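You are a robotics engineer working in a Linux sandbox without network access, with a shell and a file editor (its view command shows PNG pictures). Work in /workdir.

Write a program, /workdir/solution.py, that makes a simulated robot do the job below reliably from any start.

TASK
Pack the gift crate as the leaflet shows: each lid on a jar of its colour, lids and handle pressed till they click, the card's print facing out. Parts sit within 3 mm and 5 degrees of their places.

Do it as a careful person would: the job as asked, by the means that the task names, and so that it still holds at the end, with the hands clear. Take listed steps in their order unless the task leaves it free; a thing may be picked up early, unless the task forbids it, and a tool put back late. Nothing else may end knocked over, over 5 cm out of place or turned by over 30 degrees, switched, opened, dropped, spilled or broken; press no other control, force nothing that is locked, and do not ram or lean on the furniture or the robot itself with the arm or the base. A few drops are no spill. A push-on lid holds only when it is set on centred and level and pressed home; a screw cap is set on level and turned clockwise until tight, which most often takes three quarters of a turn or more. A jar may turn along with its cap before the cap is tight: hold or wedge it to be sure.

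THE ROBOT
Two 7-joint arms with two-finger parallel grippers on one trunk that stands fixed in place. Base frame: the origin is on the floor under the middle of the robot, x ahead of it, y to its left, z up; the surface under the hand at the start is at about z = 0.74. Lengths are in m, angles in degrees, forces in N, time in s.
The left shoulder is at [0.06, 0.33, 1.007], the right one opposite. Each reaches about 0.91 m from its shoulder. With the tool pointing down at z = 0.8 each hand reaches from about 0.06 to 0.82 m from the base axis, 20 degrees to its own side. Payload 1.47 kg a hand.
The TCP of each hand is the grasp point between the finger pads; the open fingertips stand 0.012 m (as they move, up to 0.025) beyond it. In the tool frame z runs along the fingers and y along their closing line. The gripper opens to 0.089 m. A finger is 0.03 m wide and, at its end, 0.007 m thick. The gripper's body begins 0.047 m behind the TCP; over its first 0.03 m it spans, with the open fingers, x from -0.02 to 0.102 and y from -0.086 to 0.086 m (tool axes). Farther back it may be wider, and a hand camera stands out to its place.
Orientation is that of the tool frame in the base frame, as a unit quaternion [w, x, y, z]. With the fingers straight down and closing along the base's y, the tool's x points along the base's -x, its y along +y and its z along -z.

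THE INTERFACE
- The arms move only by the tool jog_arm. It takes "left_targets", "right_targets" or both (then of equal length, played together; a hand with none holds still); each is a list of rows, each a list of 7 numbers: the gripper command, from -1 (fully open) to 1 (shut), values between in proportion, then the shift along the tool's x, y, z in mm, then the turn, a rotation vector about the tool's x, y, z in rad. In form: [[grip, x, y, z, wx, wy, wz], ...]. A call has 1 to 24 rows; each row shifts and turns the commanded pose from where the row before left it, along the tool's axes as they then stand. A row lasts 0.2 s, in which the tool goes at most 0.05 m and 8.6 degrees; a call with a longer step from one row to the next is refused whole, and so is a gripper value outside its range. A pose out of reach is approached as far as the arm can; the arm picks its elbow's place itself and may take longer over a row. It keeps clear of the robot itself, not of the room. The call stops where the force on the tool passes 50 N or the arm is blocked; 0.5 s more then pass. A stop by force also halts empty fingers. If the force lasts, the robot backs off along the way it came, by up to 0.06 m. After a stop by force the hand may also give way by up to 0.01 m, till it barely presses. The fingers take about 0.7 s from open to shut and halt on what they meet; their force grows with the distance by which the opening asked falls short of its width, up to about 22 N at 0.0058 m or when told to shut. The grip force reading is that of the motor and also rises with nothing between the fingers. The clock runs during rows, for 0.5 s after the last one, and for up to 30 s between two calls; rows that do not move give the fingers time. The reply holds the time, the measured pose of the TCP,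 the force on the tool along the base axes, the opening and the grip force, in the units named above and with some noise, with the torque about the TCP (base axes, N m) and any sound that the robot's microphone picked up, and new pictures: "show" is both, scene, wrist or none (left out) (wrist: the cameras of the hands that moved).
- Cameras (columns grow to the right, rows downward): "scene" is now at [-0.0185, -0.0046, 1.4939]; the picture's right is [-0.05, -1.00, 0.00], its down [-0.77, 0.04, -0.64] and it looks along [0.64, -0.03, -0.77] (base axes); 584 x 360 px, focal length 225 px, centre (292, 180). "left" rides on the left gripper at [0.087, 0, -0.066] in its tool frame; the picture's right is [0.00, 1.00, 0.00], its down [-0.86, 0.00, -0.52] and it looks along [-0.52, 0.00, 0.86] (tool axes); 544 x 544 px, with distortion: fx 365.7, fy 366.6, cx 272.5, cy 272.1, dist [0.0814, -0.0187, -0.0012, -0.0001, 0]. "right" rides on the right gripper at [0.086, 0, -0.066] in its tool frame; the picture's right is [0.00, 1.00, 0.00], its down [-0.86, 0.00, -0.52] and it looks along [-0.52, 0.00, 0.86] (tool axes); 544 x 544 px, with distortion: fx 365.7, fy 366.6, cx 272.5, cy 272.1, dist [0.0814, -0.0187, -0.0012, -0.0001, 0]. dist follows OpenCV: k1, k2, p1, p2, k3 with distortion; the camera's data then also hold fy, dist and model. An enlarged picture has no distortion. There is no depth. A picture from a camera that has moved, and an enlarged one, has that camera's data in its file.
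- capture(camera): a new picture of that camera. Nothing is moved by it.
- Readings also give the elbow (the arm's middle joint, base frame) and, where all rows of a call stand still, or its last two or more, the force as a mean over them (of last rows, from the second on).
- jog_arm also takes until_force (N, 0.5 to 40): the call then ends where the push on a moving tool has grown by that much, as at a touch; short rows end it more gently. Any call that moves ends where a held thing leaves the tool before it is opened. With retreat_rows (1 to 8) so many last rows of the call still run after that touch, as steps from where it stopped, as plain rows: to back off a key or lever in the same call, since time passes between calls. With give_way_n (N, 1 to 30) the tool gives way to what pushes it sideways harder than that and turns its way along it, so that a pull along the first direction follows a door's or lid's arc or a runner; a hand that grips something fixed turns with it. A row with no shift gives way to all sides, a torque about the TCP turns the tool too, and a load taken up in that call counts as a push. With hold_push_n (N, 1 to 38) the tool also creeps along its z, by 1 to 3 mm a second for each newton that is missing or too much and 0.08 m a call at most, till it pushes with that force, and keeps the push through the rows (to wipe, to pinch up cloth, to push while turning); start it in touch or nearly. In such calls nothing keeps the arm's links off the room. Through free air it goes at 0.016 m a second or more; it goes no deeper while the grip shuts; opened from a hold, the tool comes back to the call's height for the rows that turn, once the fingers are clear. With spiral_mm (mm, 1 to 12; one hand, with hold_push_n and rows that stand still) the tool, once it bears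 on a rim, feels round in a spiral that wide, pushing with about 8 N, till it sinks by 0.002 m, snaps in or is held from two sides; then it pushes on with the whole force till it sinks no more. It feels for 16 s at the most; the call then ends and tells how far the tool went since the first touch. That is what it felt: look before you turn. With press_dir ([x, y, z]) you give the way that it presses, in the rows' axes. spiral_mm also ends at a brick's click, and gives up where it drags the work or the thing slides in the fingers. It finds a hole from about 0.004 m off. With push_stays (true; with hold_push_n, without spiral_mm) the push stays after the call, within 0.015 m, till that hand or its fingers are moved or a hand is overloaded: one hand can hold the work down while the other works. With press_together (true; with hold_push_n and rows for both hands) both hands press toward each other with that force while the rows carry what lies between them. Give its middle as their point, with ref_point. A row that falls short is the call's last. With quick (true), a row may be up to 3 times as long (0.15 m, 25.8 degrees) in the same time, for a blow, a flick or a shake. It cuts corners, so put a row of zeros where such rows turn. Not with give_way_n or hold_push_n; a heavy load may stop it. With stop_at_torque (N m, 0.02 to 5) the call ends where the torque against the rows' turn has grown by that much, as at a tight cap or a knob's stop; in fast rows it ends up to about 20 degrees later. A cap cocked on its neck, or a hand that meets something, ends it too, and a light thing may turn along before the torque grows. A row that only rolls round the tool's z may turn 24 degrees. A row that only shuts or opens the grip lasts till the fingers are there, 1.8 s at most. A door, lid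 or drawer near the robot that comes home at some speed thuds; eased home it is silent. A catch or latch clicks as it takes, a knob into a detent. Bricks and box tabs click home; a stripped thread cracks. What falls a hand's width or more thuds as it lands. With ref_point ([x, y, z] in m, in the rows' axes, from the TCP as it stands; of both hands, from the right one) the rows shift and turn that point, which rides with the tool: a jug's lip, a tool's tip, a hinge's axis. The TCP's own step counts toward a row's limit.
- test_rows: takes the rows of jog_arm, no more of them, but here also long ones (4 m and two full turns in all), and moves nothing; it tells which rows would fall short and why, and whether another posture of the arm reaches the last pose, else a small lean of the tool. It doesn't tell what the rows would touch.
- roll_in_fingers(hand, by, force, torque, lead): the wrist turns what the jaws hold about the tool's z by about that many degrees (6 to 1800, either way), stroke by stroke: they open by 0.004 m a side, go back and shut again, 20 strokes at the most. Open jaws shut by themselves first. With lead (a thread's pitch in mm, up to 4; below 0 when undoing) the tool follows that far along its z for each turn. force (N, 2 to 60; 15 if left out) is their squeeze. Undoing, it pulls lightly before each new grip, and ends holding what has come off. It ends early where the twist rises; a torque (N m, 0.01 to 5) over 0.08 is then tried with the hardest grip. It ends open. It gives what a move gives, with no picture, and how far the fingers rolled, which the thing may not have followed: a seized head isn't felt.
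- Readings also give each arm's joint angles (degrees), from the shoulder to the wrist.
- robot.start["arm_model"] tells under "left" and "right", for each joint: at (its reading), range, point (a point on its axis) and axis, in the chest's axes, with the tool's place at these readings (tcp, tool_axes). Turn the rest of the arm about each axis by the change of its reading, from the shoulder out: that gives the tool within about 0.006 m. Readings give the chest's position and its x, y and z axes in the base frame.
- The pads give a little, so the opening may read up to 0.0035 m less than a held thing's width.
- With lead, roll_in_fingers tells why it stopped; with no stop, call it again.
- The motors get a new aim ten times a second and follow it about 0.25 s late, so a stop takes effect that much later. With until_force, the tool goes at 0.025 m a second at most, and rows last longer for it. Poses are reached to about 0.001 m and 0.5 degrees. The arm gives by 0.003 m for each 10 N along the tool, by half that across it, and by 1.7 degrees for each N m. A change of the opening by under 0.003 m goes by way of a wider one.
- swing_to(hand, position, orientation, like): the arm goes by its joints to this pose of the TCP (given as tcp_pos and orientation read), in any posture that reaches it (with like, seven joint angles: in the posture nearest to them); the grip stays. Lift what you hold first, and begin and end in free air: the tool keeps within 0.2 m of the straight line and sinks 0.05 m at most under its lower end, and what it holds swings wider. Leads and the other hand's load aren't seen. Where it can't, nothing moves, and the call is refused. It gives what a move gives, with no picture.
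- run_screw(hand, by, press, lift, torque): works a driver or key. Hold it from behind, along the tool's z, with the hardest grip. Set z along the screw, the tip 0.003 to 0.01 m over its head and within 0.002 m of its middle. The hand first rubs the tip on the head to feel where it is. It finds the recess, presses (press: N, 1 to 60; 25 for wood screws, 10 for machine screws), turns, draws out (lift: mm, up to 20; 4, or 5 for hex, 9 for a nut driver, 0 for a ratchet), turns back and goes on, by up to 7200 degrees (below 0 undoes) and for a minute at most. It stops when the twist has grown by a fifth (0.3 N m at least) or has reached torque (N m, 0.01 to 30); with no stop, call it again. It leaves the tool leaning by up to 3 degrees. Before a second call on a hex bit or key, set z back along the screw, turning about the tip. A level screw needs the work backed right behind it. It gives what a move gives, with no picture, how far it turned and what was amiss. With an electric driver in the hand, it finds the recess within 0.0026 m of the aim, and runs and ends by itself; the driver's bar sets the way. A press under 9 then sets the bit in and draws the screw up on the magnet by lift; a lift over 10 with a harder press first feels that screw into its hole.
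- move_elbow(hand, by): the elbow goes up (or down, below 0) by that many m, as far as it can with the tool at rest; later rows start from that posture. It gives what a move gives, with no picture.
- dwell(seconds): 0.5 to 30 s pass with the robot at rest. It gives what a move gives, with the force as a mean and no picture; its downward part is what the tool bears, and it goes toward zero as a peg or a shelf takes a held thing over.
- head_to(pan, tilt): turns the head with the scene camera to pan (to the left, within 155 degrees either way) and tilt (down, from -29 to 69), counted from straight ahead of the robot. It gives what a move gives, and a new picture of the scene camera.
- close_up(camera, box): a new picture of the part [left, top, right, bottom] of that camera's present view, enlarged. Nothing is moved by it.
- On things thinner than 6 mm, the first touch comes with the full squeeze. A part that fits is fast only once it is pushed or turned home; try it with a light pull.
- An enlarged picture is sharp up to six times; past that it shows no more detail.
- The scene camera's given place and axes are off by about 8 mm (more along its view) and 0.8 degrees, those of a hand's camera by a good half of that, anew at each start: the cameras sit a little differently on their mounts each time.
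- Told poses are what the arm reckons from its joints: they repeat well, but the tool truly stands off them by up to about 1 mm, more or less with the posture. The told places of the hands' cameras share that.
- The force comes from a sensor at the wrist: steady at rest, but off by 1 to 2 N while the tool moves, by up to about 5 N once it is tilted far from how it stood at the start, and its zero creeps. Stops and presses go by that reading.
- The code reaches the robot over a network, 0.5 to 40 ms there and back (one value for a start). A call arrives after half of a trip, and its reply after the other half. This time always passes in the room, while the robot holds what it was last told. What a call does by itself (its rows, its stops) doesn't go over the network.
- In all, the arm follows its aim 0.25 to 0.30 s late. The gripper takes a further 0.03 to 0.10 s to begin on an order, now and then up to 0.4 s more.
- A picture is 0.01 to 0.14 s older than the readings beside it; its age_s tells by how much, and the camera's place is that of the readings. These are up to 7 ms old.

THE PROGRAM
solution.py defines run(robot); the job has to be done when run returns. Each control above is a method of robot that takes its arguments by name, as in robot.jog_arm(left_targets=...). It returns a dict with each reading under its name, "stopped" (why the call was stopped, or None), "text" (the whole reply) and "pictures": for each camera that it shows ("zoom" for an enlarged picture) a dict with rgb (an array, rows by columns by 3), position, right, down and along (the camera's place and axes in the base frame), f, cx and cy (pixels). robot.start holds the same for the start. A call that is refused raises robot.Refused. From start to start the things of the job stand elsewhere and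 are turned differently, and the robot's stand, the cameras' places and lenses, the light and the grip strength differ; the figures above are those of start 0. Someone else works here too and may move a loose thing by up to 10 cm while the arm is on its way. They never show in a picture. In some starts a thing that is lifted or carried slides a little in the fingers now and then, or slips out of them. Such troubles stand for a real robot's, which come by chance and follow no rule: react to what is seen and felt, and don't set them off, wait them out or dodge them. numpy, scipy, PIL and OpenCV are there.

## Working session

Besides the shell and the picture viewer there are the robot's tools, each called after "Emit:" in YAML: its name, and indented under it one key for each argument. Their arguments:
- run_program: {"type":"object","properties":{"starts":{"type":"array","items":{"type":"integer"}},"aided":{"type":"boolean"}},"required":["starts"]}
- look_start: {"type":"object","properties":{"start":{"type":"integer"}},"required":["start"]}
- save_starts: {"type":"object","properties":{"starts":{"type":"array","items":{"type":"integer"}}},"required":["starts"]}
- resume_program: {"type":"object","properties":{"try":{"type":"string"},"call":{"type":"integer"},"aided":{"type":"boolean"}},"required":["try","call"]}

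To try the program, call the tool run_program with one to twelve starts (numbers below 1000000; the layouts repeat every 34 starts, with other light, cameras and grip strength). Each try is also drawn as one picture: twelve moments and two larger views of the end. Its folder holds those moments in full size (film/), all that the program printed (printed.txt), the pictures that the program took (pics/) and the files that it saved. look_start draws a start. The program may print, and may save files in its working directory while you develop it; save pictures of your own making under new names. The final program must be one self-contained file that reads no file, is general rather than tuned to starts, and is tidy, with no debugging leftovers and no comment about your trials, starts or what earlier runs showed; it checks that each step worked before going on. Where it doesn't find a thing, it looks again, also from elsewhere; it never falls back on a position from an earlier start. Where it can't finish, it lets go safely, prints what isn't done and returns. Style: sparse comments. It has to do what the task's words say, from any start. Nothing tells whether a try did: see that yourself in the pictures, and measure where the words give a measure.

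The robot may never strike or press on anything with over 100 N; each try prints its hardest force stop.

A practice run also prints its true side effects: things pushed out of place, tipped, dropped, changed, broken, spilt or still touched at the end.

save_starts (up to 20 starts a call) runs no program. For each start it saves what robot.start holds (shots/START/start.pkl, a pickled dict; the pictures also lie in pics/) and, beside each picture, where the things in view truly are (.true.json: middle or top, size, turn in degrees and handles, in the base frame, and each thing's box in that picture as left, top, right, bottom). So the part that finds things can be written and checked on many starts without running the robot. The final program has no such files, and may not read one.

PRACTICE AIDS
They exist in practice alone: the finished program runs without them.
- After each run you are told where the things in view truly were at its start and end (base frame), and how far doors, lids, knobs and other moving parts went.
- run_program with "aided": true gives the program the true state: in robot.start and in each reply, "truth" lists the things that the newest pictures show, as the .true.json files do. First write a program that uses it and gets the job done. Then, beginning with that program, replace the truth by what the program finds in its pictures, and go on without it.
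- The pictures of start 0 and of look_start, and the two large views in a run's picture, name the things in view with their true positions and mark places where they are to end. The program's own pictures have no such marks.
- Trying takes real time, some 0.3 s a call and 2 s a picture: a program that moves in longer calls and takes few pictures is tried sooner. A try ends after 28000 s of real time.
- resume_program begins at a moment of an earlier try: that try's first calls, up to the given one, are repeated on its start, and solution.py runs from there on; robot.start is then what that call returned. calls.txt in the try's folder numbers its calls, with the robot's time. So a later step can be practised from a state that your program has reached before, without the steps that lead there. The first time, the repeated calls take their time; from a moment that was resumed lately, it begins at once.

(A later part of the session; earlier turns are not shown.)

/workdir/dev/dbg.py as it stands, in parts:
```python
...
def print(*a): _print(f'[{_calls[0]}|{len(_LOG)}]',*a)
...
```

View /workdir/pics/endlabels0.png

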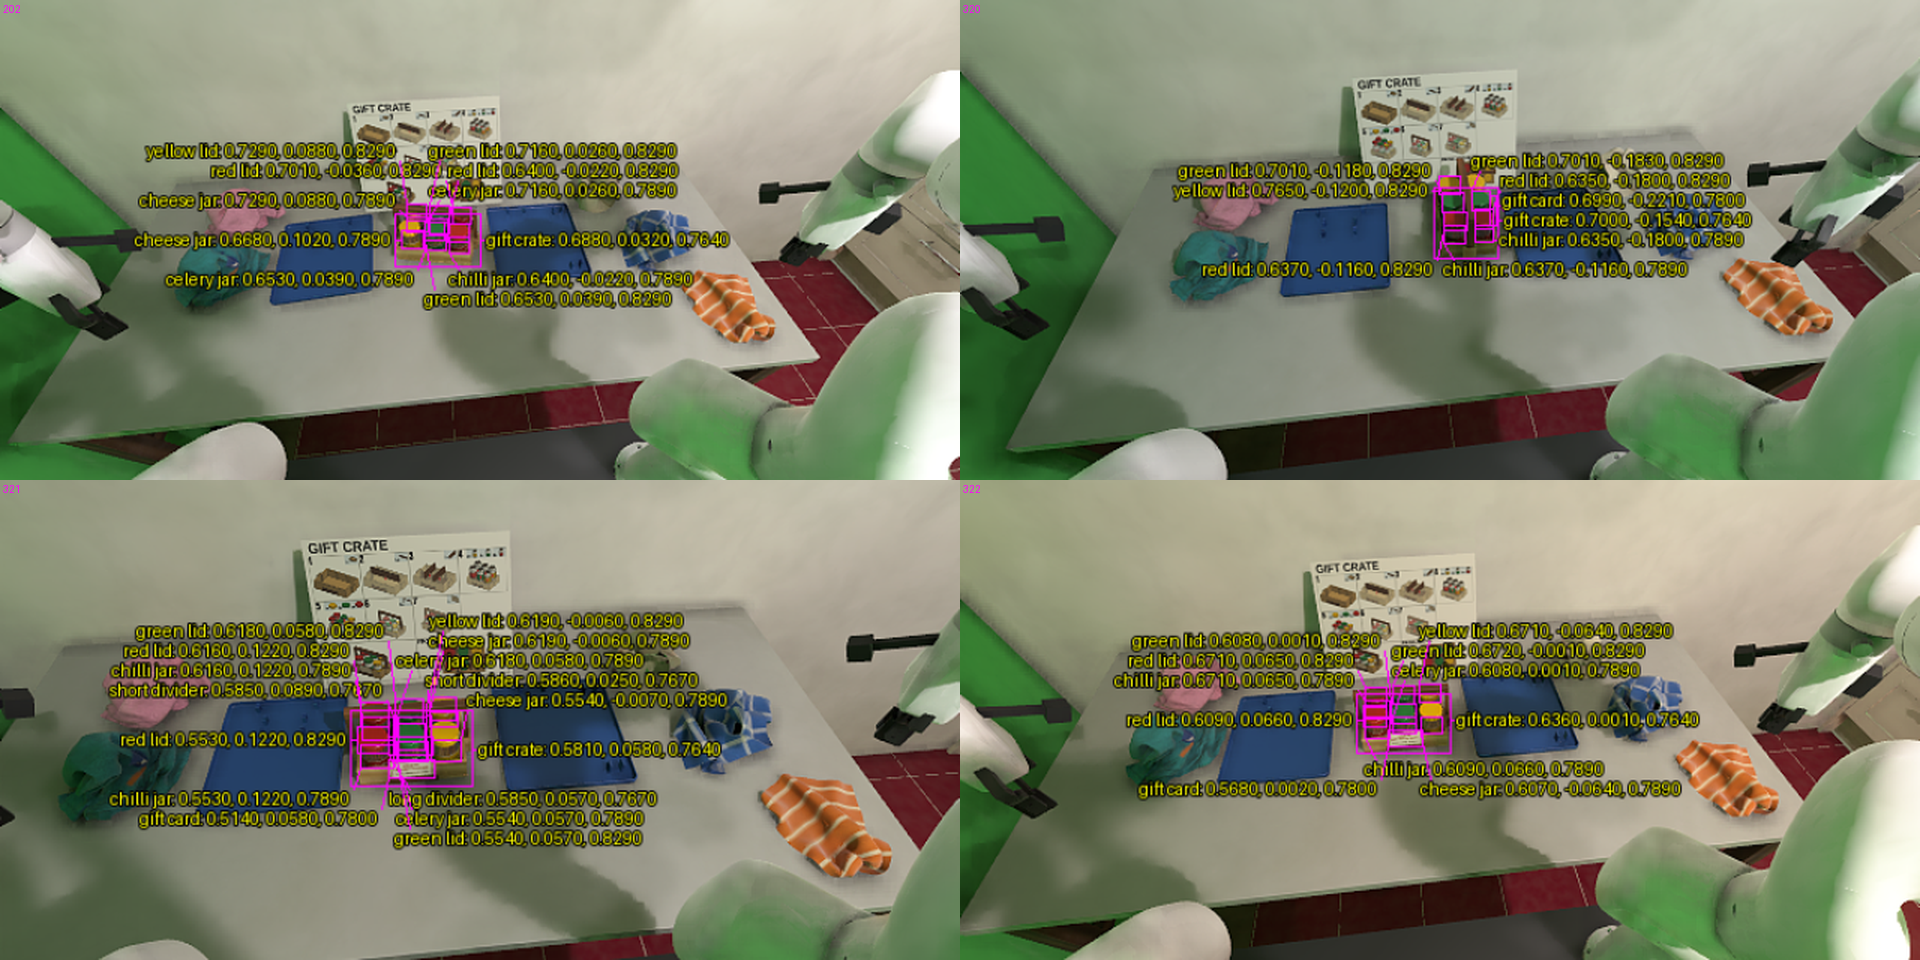

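View /workdir/pics/endlabels1.png

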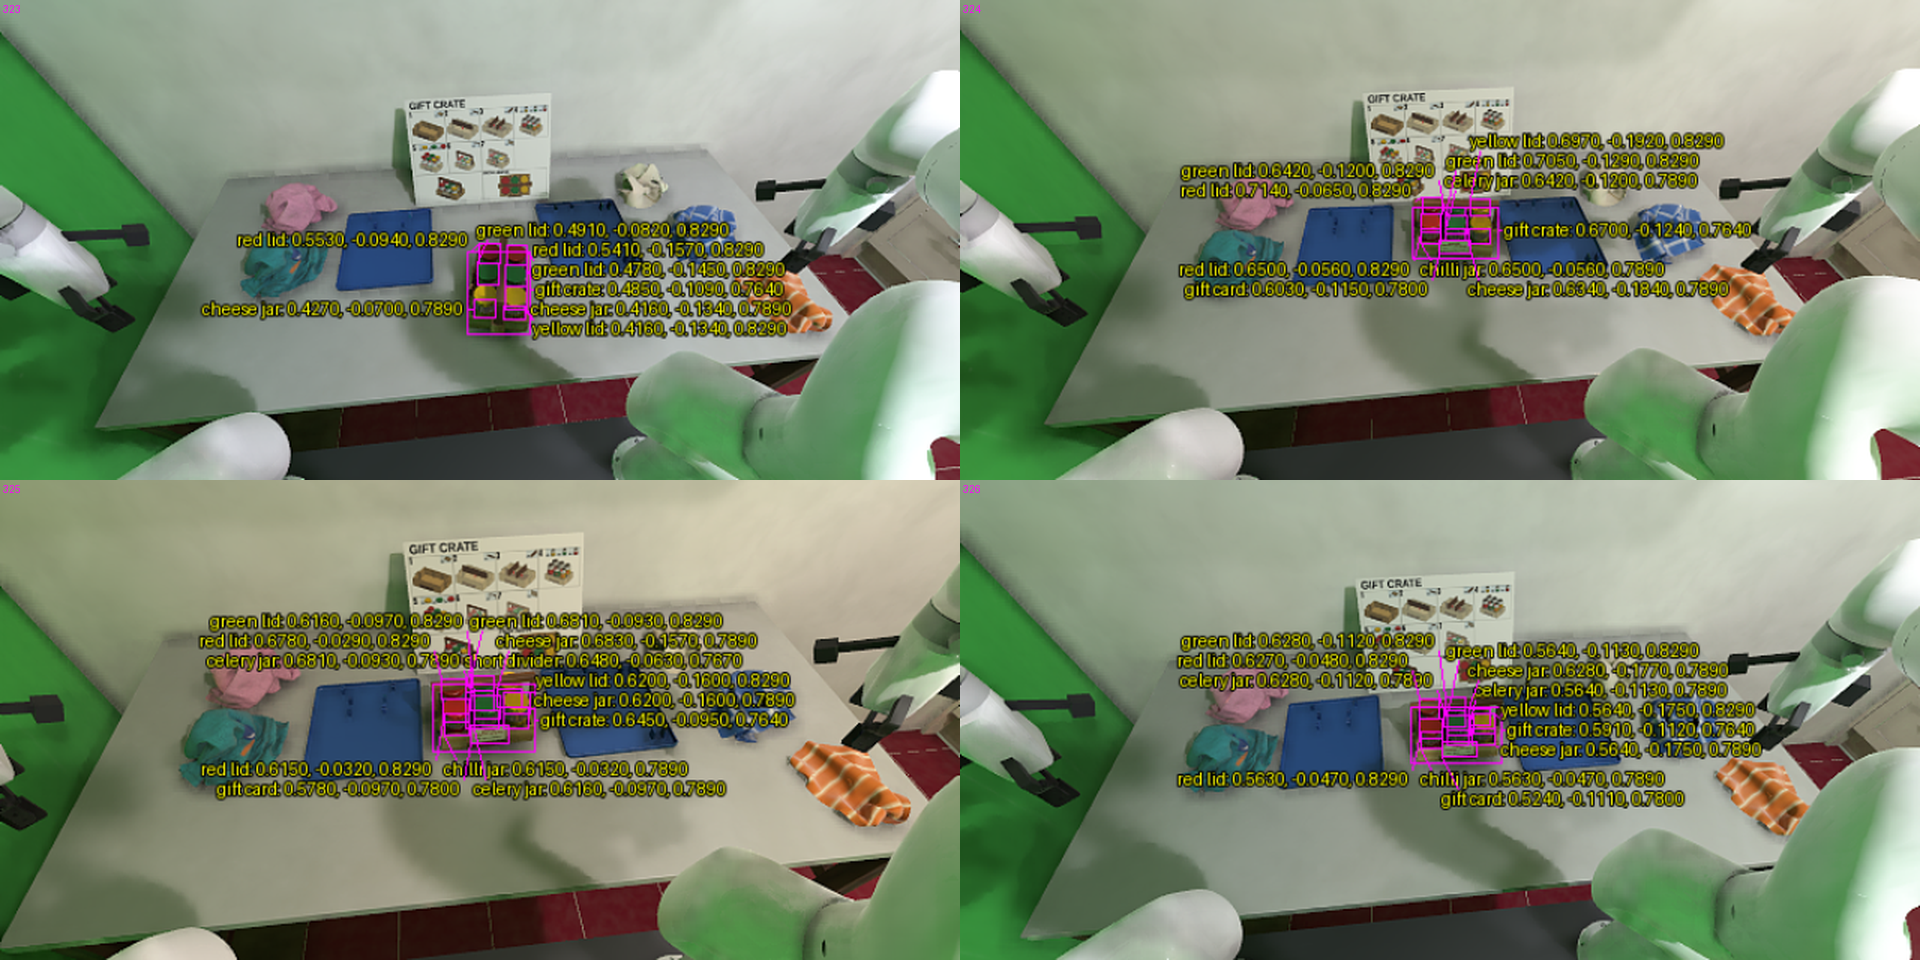

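View /workdir/pics/endlabels2.png

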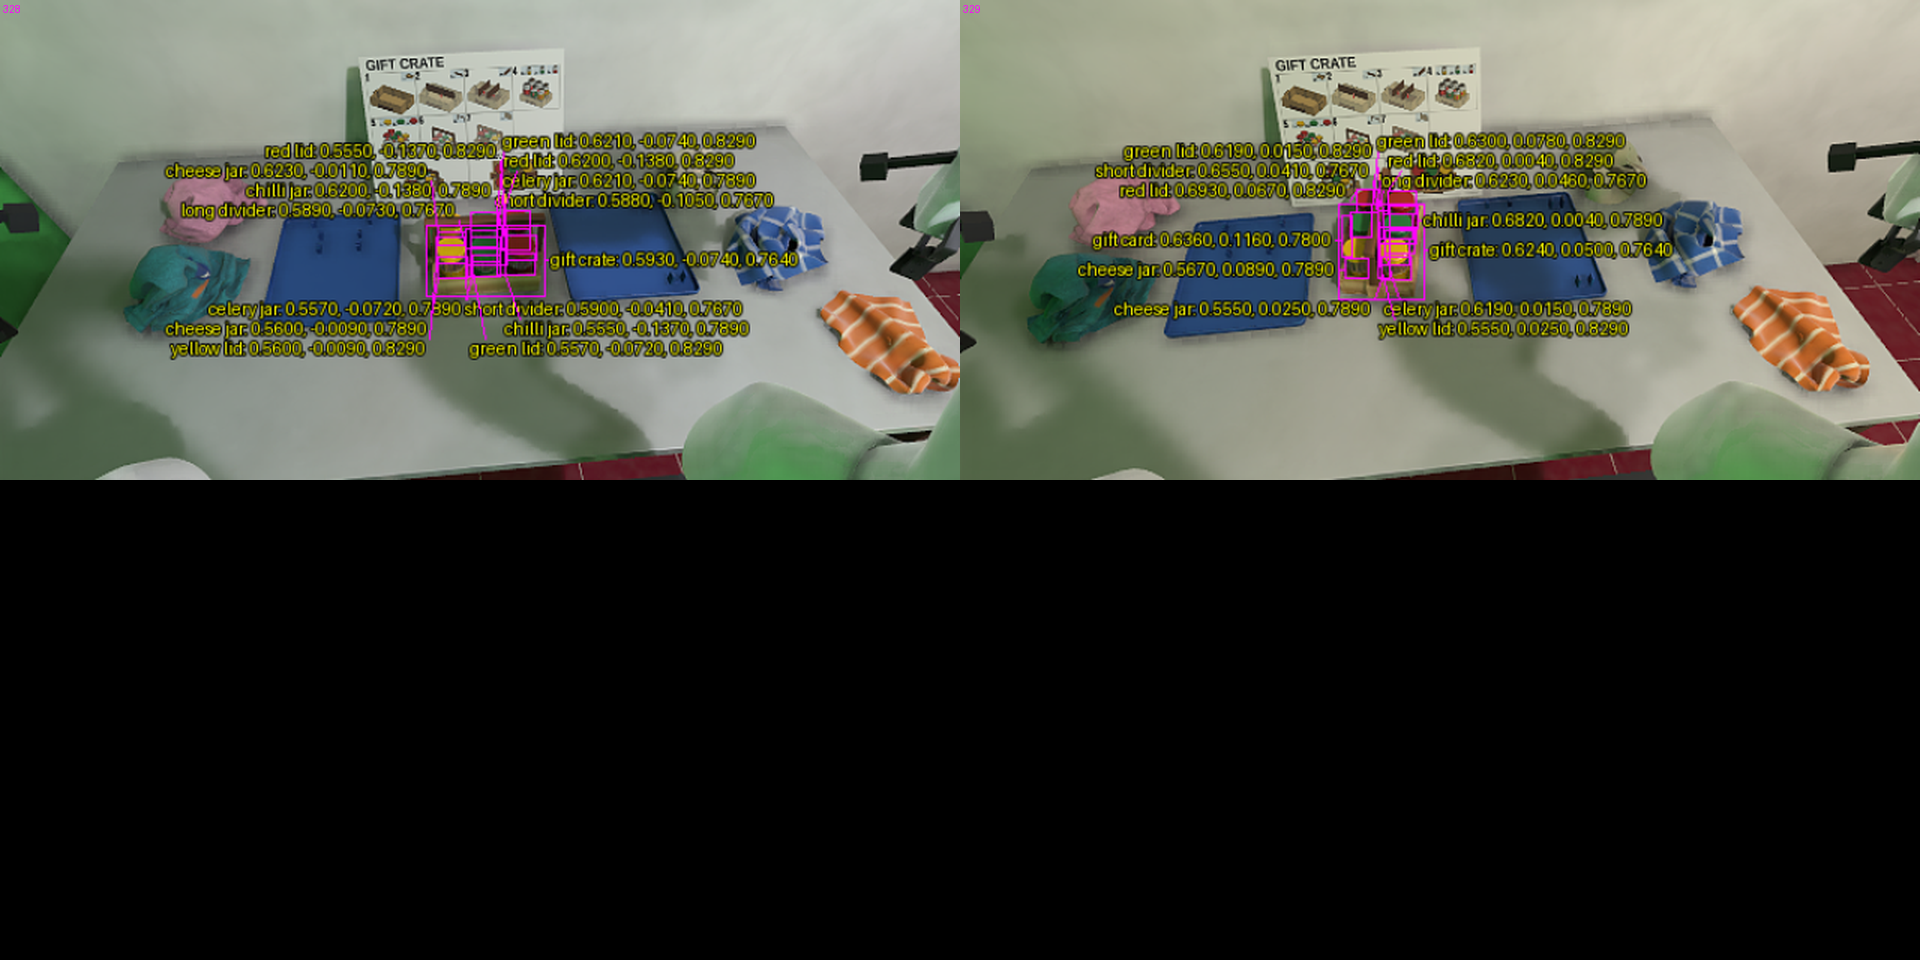

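```bash
cd /workdir; sed -n 600,732p solution.py
```

```text
    @cached_property
    def skin(self):
        return np.vstack([s.skin(0.008) for s in self.solids])

    @cached_property
    def middle(self):
        return (self.skin.min(0) + self.skin.max(0)) / 2

    @cached_property
    def flips(self):
        """No turn, and half turns about the three axes through the middle."""
        return [np.eye(4)] + [frame(self.middle) @ turn(axis, 180) @ frame(-self.middle) for axis in "xyz"]

    def visible(self, lines, T, view, others):
        lines = facing(np.vstack(lines), apply(inverse(T), view.eye))
        points = apply(T, lines[:, :3])
        own = [s.at(T) for s in self.opaque or self.solids]
        shown = view.shows(points, own, -0.0006, anywhere=True)
        return lines[shown & view.shows(points, others)], shown.sum()

    def outline(self, T, view, others=()):
        """The points, directions and whiteness, in the shape's axes, of the edges that the view can show."""
        lines = list(self.lines)
        if self.side:
            (radius, low, high), (x, y, _) = self.side, apply(inverse(T), view.eye) * 1000
            for k in (1, -1) if np.hypot(x, y) > 2 * radius else ():
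                a = np.arctan2(y, x) + k * np.arccos(radius / np.hypot(x, y))
                lines.append(polyline(*[(radius * np.cos(a), radius * np.sin(a), z) for z in (low, high)], spacing=3))
        lines = self.visible(lines, T, view, others)[0]
        return lines[:, :3], lines[:, 3:6], lines[:, 9] > 0


class Turned:
    side = None

    def __init__(self, shape, pose):
        self.shape, self.pose, self.solids = shape, pose, shape.at(pose)

    def outline(self, T, view, others=()):
        points, tangents, white = self.shape.outline(T @ self.pose, view, others)
        return apply(self.pose, points), tangents @ self.pose[:3, :3].T, white


BOTH = (1, -1)
LEANING = turn("y", -60)

CRATE = Shape(
    "crate",
    [block(100, 68, (0, 7)), block(46, (-77, -68), (0, 25))]
    + [s for k in BOTH for s in (block(100.5, (62 * k, 68.6 * k), (0, 48)), block((93.9 * k, 100.5 * k), 68, (0, 48)),
                                 block((100 * k, 113 * k), 16, (0, 47)))],
    [rectangle(100.5, 68.6, 48), rectangle(93.9, 62.0, 48)])
FAR_CRATE = Shape(      # from afar the grain can pass for a rim, so the foot and the corners count too
    "crate", CRATE.solids[:1] + CRATE.solids[2:],
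    CRATE.lines + [polyline((100.5 * j, 68.6 * k, 0), (100.5 * j, 68.6 * k, 48), spacing=3) for j in BOTH for k in BOTH]
    + [polyline((-100, 68.6 * k, 0), (100, 68.6 * k, 0), spacing=2, facing=(0, k, 0)) for k in BOTH]
    + [polyline((100.5 * k, -68, 0), (100.5 * k, 68, 0), spacing=2, facing=(k, 0, 0)) for k in BOTH])
TRAY = Shape(
    "tray",
    [block(140, 125, (0, 4))] + [s for k in BOTH for s in (block(140, (121.5 * k, 125 * k), (0, 12)),
                                                           block((136.5 * k, 140 * k), 125, (0, 12)))],
    [polyline(*ends, spacing=8) for k in BOTH for ends in (((-128, 125 * k, 11), (128, 125 * k, 11)),
                                                           ((140 * k, -113, 11), (140 * k, 113, 11)))])
LEAFLET = Shape(
    "leaflet",
    [block((0, 297), 210, (-30, 0)).at(LEANING), block((90, 150), 210, (0, 150)), block((45, 150), 210, (0, 75))],
    [moved(LEANING, rectangle((1, 297), 210, 0, spacing=10))])
WALL = Shape("wall", [block((190, 300), 1500, (0, 800))], [])
LONG = Shape("long divider", [block(93, 2, (0, 40))], plate(93, 4, 40, 2), marks=slot(32, 38, 20) + slot(-32, 38, 20))
SHORT = Shape("short divider", [block(61, 2, (0, 40))], plate(61, 4, 40, 2), marks=slot(0, 2, 20))
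CARD = Shape("card", [block(40, 1.5, (0, 56))], plate(40, 3, 56))
HANDLE = Shape(
    "handle",
    [block(109, 9, (107, 119))] + [block((101.5 * k, 109.5 * k), 9, (0, 107)) for k in BOTH],
    [line for k in BOTH for line in (polyline((-108, 8.7 * k, 119), (108, 8.7 * k, 119), facing=(0, -k, 0.3)),
                                     polyline((-108, 8.7 * k, 107), (108, 8.7 * k, 107), facing=(0, k, 0)),
                                     polyline((108.5 * k, -8, 119), (108.5 * k, 8, 119), spacing=1.5))]
    + [polyline((u * j, 8.9 * k, 102), (u * j, 8.9 * k, 25), spacing=6)
       for u in (101.5, 109.5) for j in BOTH for k in BOTH])
JAR = Shape(
    "jar", [drum(26, (0, 73)), drum(23.5, (73, 85))],
    [circle(26.3, 47.3, 1, 96, white=True), circle(26.3, 11.4, 1, 32, white=True), circle(26.3, 50, -1, 40)],
    opaque=[drum(26, (8, 49)), drum(20, (49, 80))], side=(26.3, 8, 70),
    paint=[circle(26, z, 1, 36) for z in (16, 26, 42)], bare=[circle(26, 60, 1, 36), circle(29, -3, 1, 36)])
STICKS = [circle(radius, 82, 0, 9) for radius in (5, 11)] + [circle(20, z, 1, 24) for z in (62, 74)]
LID = Shape(
    "lid", [drum(26.5, (0, 12))],
    [circle(25.5, 12, 1), circle(26.5, 0, 1), circle(26.5, 11, -1, 64), moved(turn("x", 180), circle(26.5, 0, -1)),
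     circle(23.8, 0)],
    side=(26.5, 1, 11),
    paint=[circle(radius, 12, 0, radius) for radius in (7, 15, 23)],
    bare=[circle(33, 12, -1, 36), circle(33, 0, 1, 36)])
PADS = Shape("fingertips", [], [polyline(*ends, spacing=1.5) for k in BOTH for ends in (
    ((12, 44.85 * k, 11.4), (-14, 44.85 * k, 11.4)), ((-15.6, 44.85 * k, 10), (-15.6, 44.85 * k, -17)),
    ((15, 51.9 * k, 12), (15, 51.9 * k, -4)), ((15, 44.4 * k, 10.3), (15, 52.9 * k, 10.3)))])

COLOURS = ("red", "green", "yellow")
ACROSS, UPSIDE_DOWN = turn("z", -90), LID.flips[1]
CLIPS = ([(LONG, shift(0.118, 0, 0.006) @ ACROSS), (SHORT, shift(0.081, 0, 0.006) @ ACROSS),
          (SHORT, shift(0.044, 0, 0.006) @ ACROSS)],
         [(HANDLE, shift(0, -0.088, 0.006)), (CARD, shift(0.122, 0.036, 0.006) @ ACROSS)])
TRAYS = [Shape("tray", TRAY.solids + clips, TRAY.lines) for clips in (
    [block(6, 4, (4, 18)).at(shift(x, y * k))
     for x, y in ((0.118, 0.063), (0.081, 0.042), (0.044, 0.042)) for k in BOTH],
    [block((99 * k, 115 * k), (-102, -74), (4, 28)) for k in BOTH]
    + [block((116, 128), (y - 4, y + 4), (4, 21)) for y in (12, 60)])]


@dataclass(eq=False)
class Part:
    shape: Shape
    pose: np.ndarray
    colour: str = ""
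    quality: float = 1.0
    blur: float = 0.01
    place: np.ndarray = None    # its pose in the crate's axes, once it is packed
    tray: "Part" = None         # the tray in whose clip it stands
    astray: bool = False        # it has fallen, and may lie in any way

    def __str__(self):
        return f"{self.colour} {self.shape.name}".strip()

    @property
    def solids(self):
        return self.shape.at(self.pose)

    @property
    def middle(self):
        return apply(self.pose, self.shape.middle)

    @property
    def foot(self):
        return apply(self.pose, self.shape.skin)[:, 2].min()
```

```bash
cd /workdir; python - <<'E'
import numpy as np, itertools
from scipy.optimize import least_squares
D={
32:dict(c=(688,32),y=[(729,89),(667,103)],g=[(716,26),(653,41)],r=[(702,-37),(640,-23)],s=[(677,2)]),
202:dict(c=(688,32),y=[(729,88),(668,102)],g=[(716,26),(653,39)],r=[(701,-36),(640,-22)]),
320:dict(c=(700,-154),y=[(765,-120)],g=[(701,-118),(701,-183)],r=[(635,-180),(637,-116)],k=[(699,-221)]),
321:dict(c=(581,58),y=[(619,-6),(554,-7)],g=[(618,58),(554,57)],r=[(616,122),(553,122)],k=[(514,58)],l=[(585,57)],s=[(585,89),(586,25)]),
322:dict(c=(636,1),y=[(671,-64),(607,-64)],g=[(608,1),(672,-1)],r=[(671,65),(609,66)],k=[(568,2)]),
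323:dict(c=(485,-109),y=[(427,-70),(416,-134)],g=[(491,-82),(478,-145)],r=[(553,-94),(541,-157)]),
324:dict(c=(670,-124),y=[(697,-192),(634,-184)],g=[(642,-120),(705,-129)],r=[(714,-65),(650,-56)],k=[(603,-115)]),
325:dict(c=(645,-95),y=[(683,-157),(620,-160)],g=[(616,-97),(681,-93)],r=[(678,-29),(615,-32)],k=[(578,-97)],s=[(648,-63)]),
326:dict(c=(591,-112),y=[(628,-177),(564,-175)],g=[(628,-112),(564,-113)],r=[(627,-48),(563,-47)],k=[(524,-111)]),
327:dict(c=(589,-66),y=[(627,-129),(563,-130)],g=[(626,-65),(562,-67)],r=[(624,0),(561,-1)],k=[(522,-66)],l=[(593,-66)],s=[(594,-97),(592,-34)]),
328:dict(c=(593,-74),y=[(623,-11),(560,-9)],g=[(621,-74),(557,-72)],r=[(620,-138),(555,-137)],l=[(589,-73)],s=[(588,-105),(590,-41)]),
329:dict(c=(624,50),y=[(567,89),(555,25)],g=[(619,15),(630,78)],r=[(682,4),(693,67)],k=[(636,116)],l=[(623,46)],s=[(655,41)]),
}
N=dict(r=[(-64,32),(-64,-32)],g=[(0,32),(0,-32)],y=[(64,32),(64,-32)],k=[(0,-71.5)],l=[(0,0)],s=[(32,0),(-32,0)])
for n,d in D.items():
    def err(a):
        R=np.array([[np.cos(a),-np.sin(a)],[np.sin(a),np.cos(a)]]);o=np.array(d['c'])-R@[0,-4.2]
        return {f'{k}{i}':min(np.linalg.norm(o+R@q-p) for q in N[k]) for k in d if k!='c' for i,p in enumerate(d[k])}
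    a=min(np.radians(np.arange(0,360,.05)),key=lambda a:sum(v*v for v in err(a).values()))
    e=err(a);print(n,round(np.degrees(a),1),'max %.1f'%max(e.values()),{k:round(float(v),1) for k,v in e.items()})
E
pgrep -af "dev/t" ; cmp solution.py /tmp/solution_v038.py && echo same
```

```text
32 77.6 max 1.3 {'y0': 0.5, 'y1': 1.0, 'g0': 0.8, 'g1': 1.3, 'r0': 0.8, 'r1': 1.1, 's0': 0.4}
202 77.4 max 1.4 {'y0': 0.4, 'y1': 1.4, 'g0': 0.9, 'g1': 1.0, 'r0': 0.5, 'r1': 1.4}
320 358.6 max 2.1 {'y0': 0.6, 'g0': 0.2, 'g1': 2.1, 'r0': 0.4, 'r1': 0.3, 'k0': 0.7}
321 270.7 max 1.2 {'y0': 1.2, 'y1': 0.7, 'g0': 0.9, 'g1': 1.1, 'r0': 0.6, 'r1': 0.6, 'k0': 0.8, 'l0': 1.1, 's0': 1.1, 's1': 1.1}
322 269.4 max 2.0 {'y0': 0.8, 'y1': 1.4, 'g0': 0.4, 'g1': 1.6, 'r0': 2.0, 'r1': 0.7, 'k0': 0.7}
323 169.4 max 1.4 {'y0': 0.3, 'y1': 1.4, 'g0': 0.9, 'g1': 0.5, 'r0': 0.5, 'r1': 0.6}
324 262.5 max 1.2 {'y0': 0.6, 'y1': 0.2, 'g0': 0.6, 'g1': 0.9, 'r0': 0.4, 'r1': 1.2, 'k0': 0.4}
325 272.3 max 1.5 {'y0': 0.9, 'y1': 0.2, 'g0': 1.5, 'g1': 0.6, 'r0': 0.8, 'r1': 0.4, 'k0': 0.7, 's0': 0.2}
326 270.0 max 1.3 {'y0': 1.3, 'y1': 1.3, 'g0': 0.8, 'g1': 1.3, 'r0': 0.2, 'r1': 1.0, 'k0': 1.0}
327 271.0 max 1.8 {'y0': 0.7, 'y1': 0.8, 'g0': 0.9, 'g1': 0.9, 'r0': 1.3, 'r1': 1.8, 'k0': 1.3, 'l0': 0.2, 's0': 0.9, 's1': 0.6}
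328 88.2 max 1.4 {'y0': 0.3, 'y1': 1.2, 'g0': 0.9, 'g1': 0.9, 'r0': 1.4, 'r1': 0.2, 'l0': 0.9, 's0': 0.9, 's1': 0.9}
329 170.2 max 1.5 {'y0': 1.5, 'y1': 0.3, 'g0': 1.3, 'g1': 1.4, 'r0': 1.2, 'r1': 1.3, 'k0': 0.6, 'l0': 0.3, 's0': 0.6}
same
```

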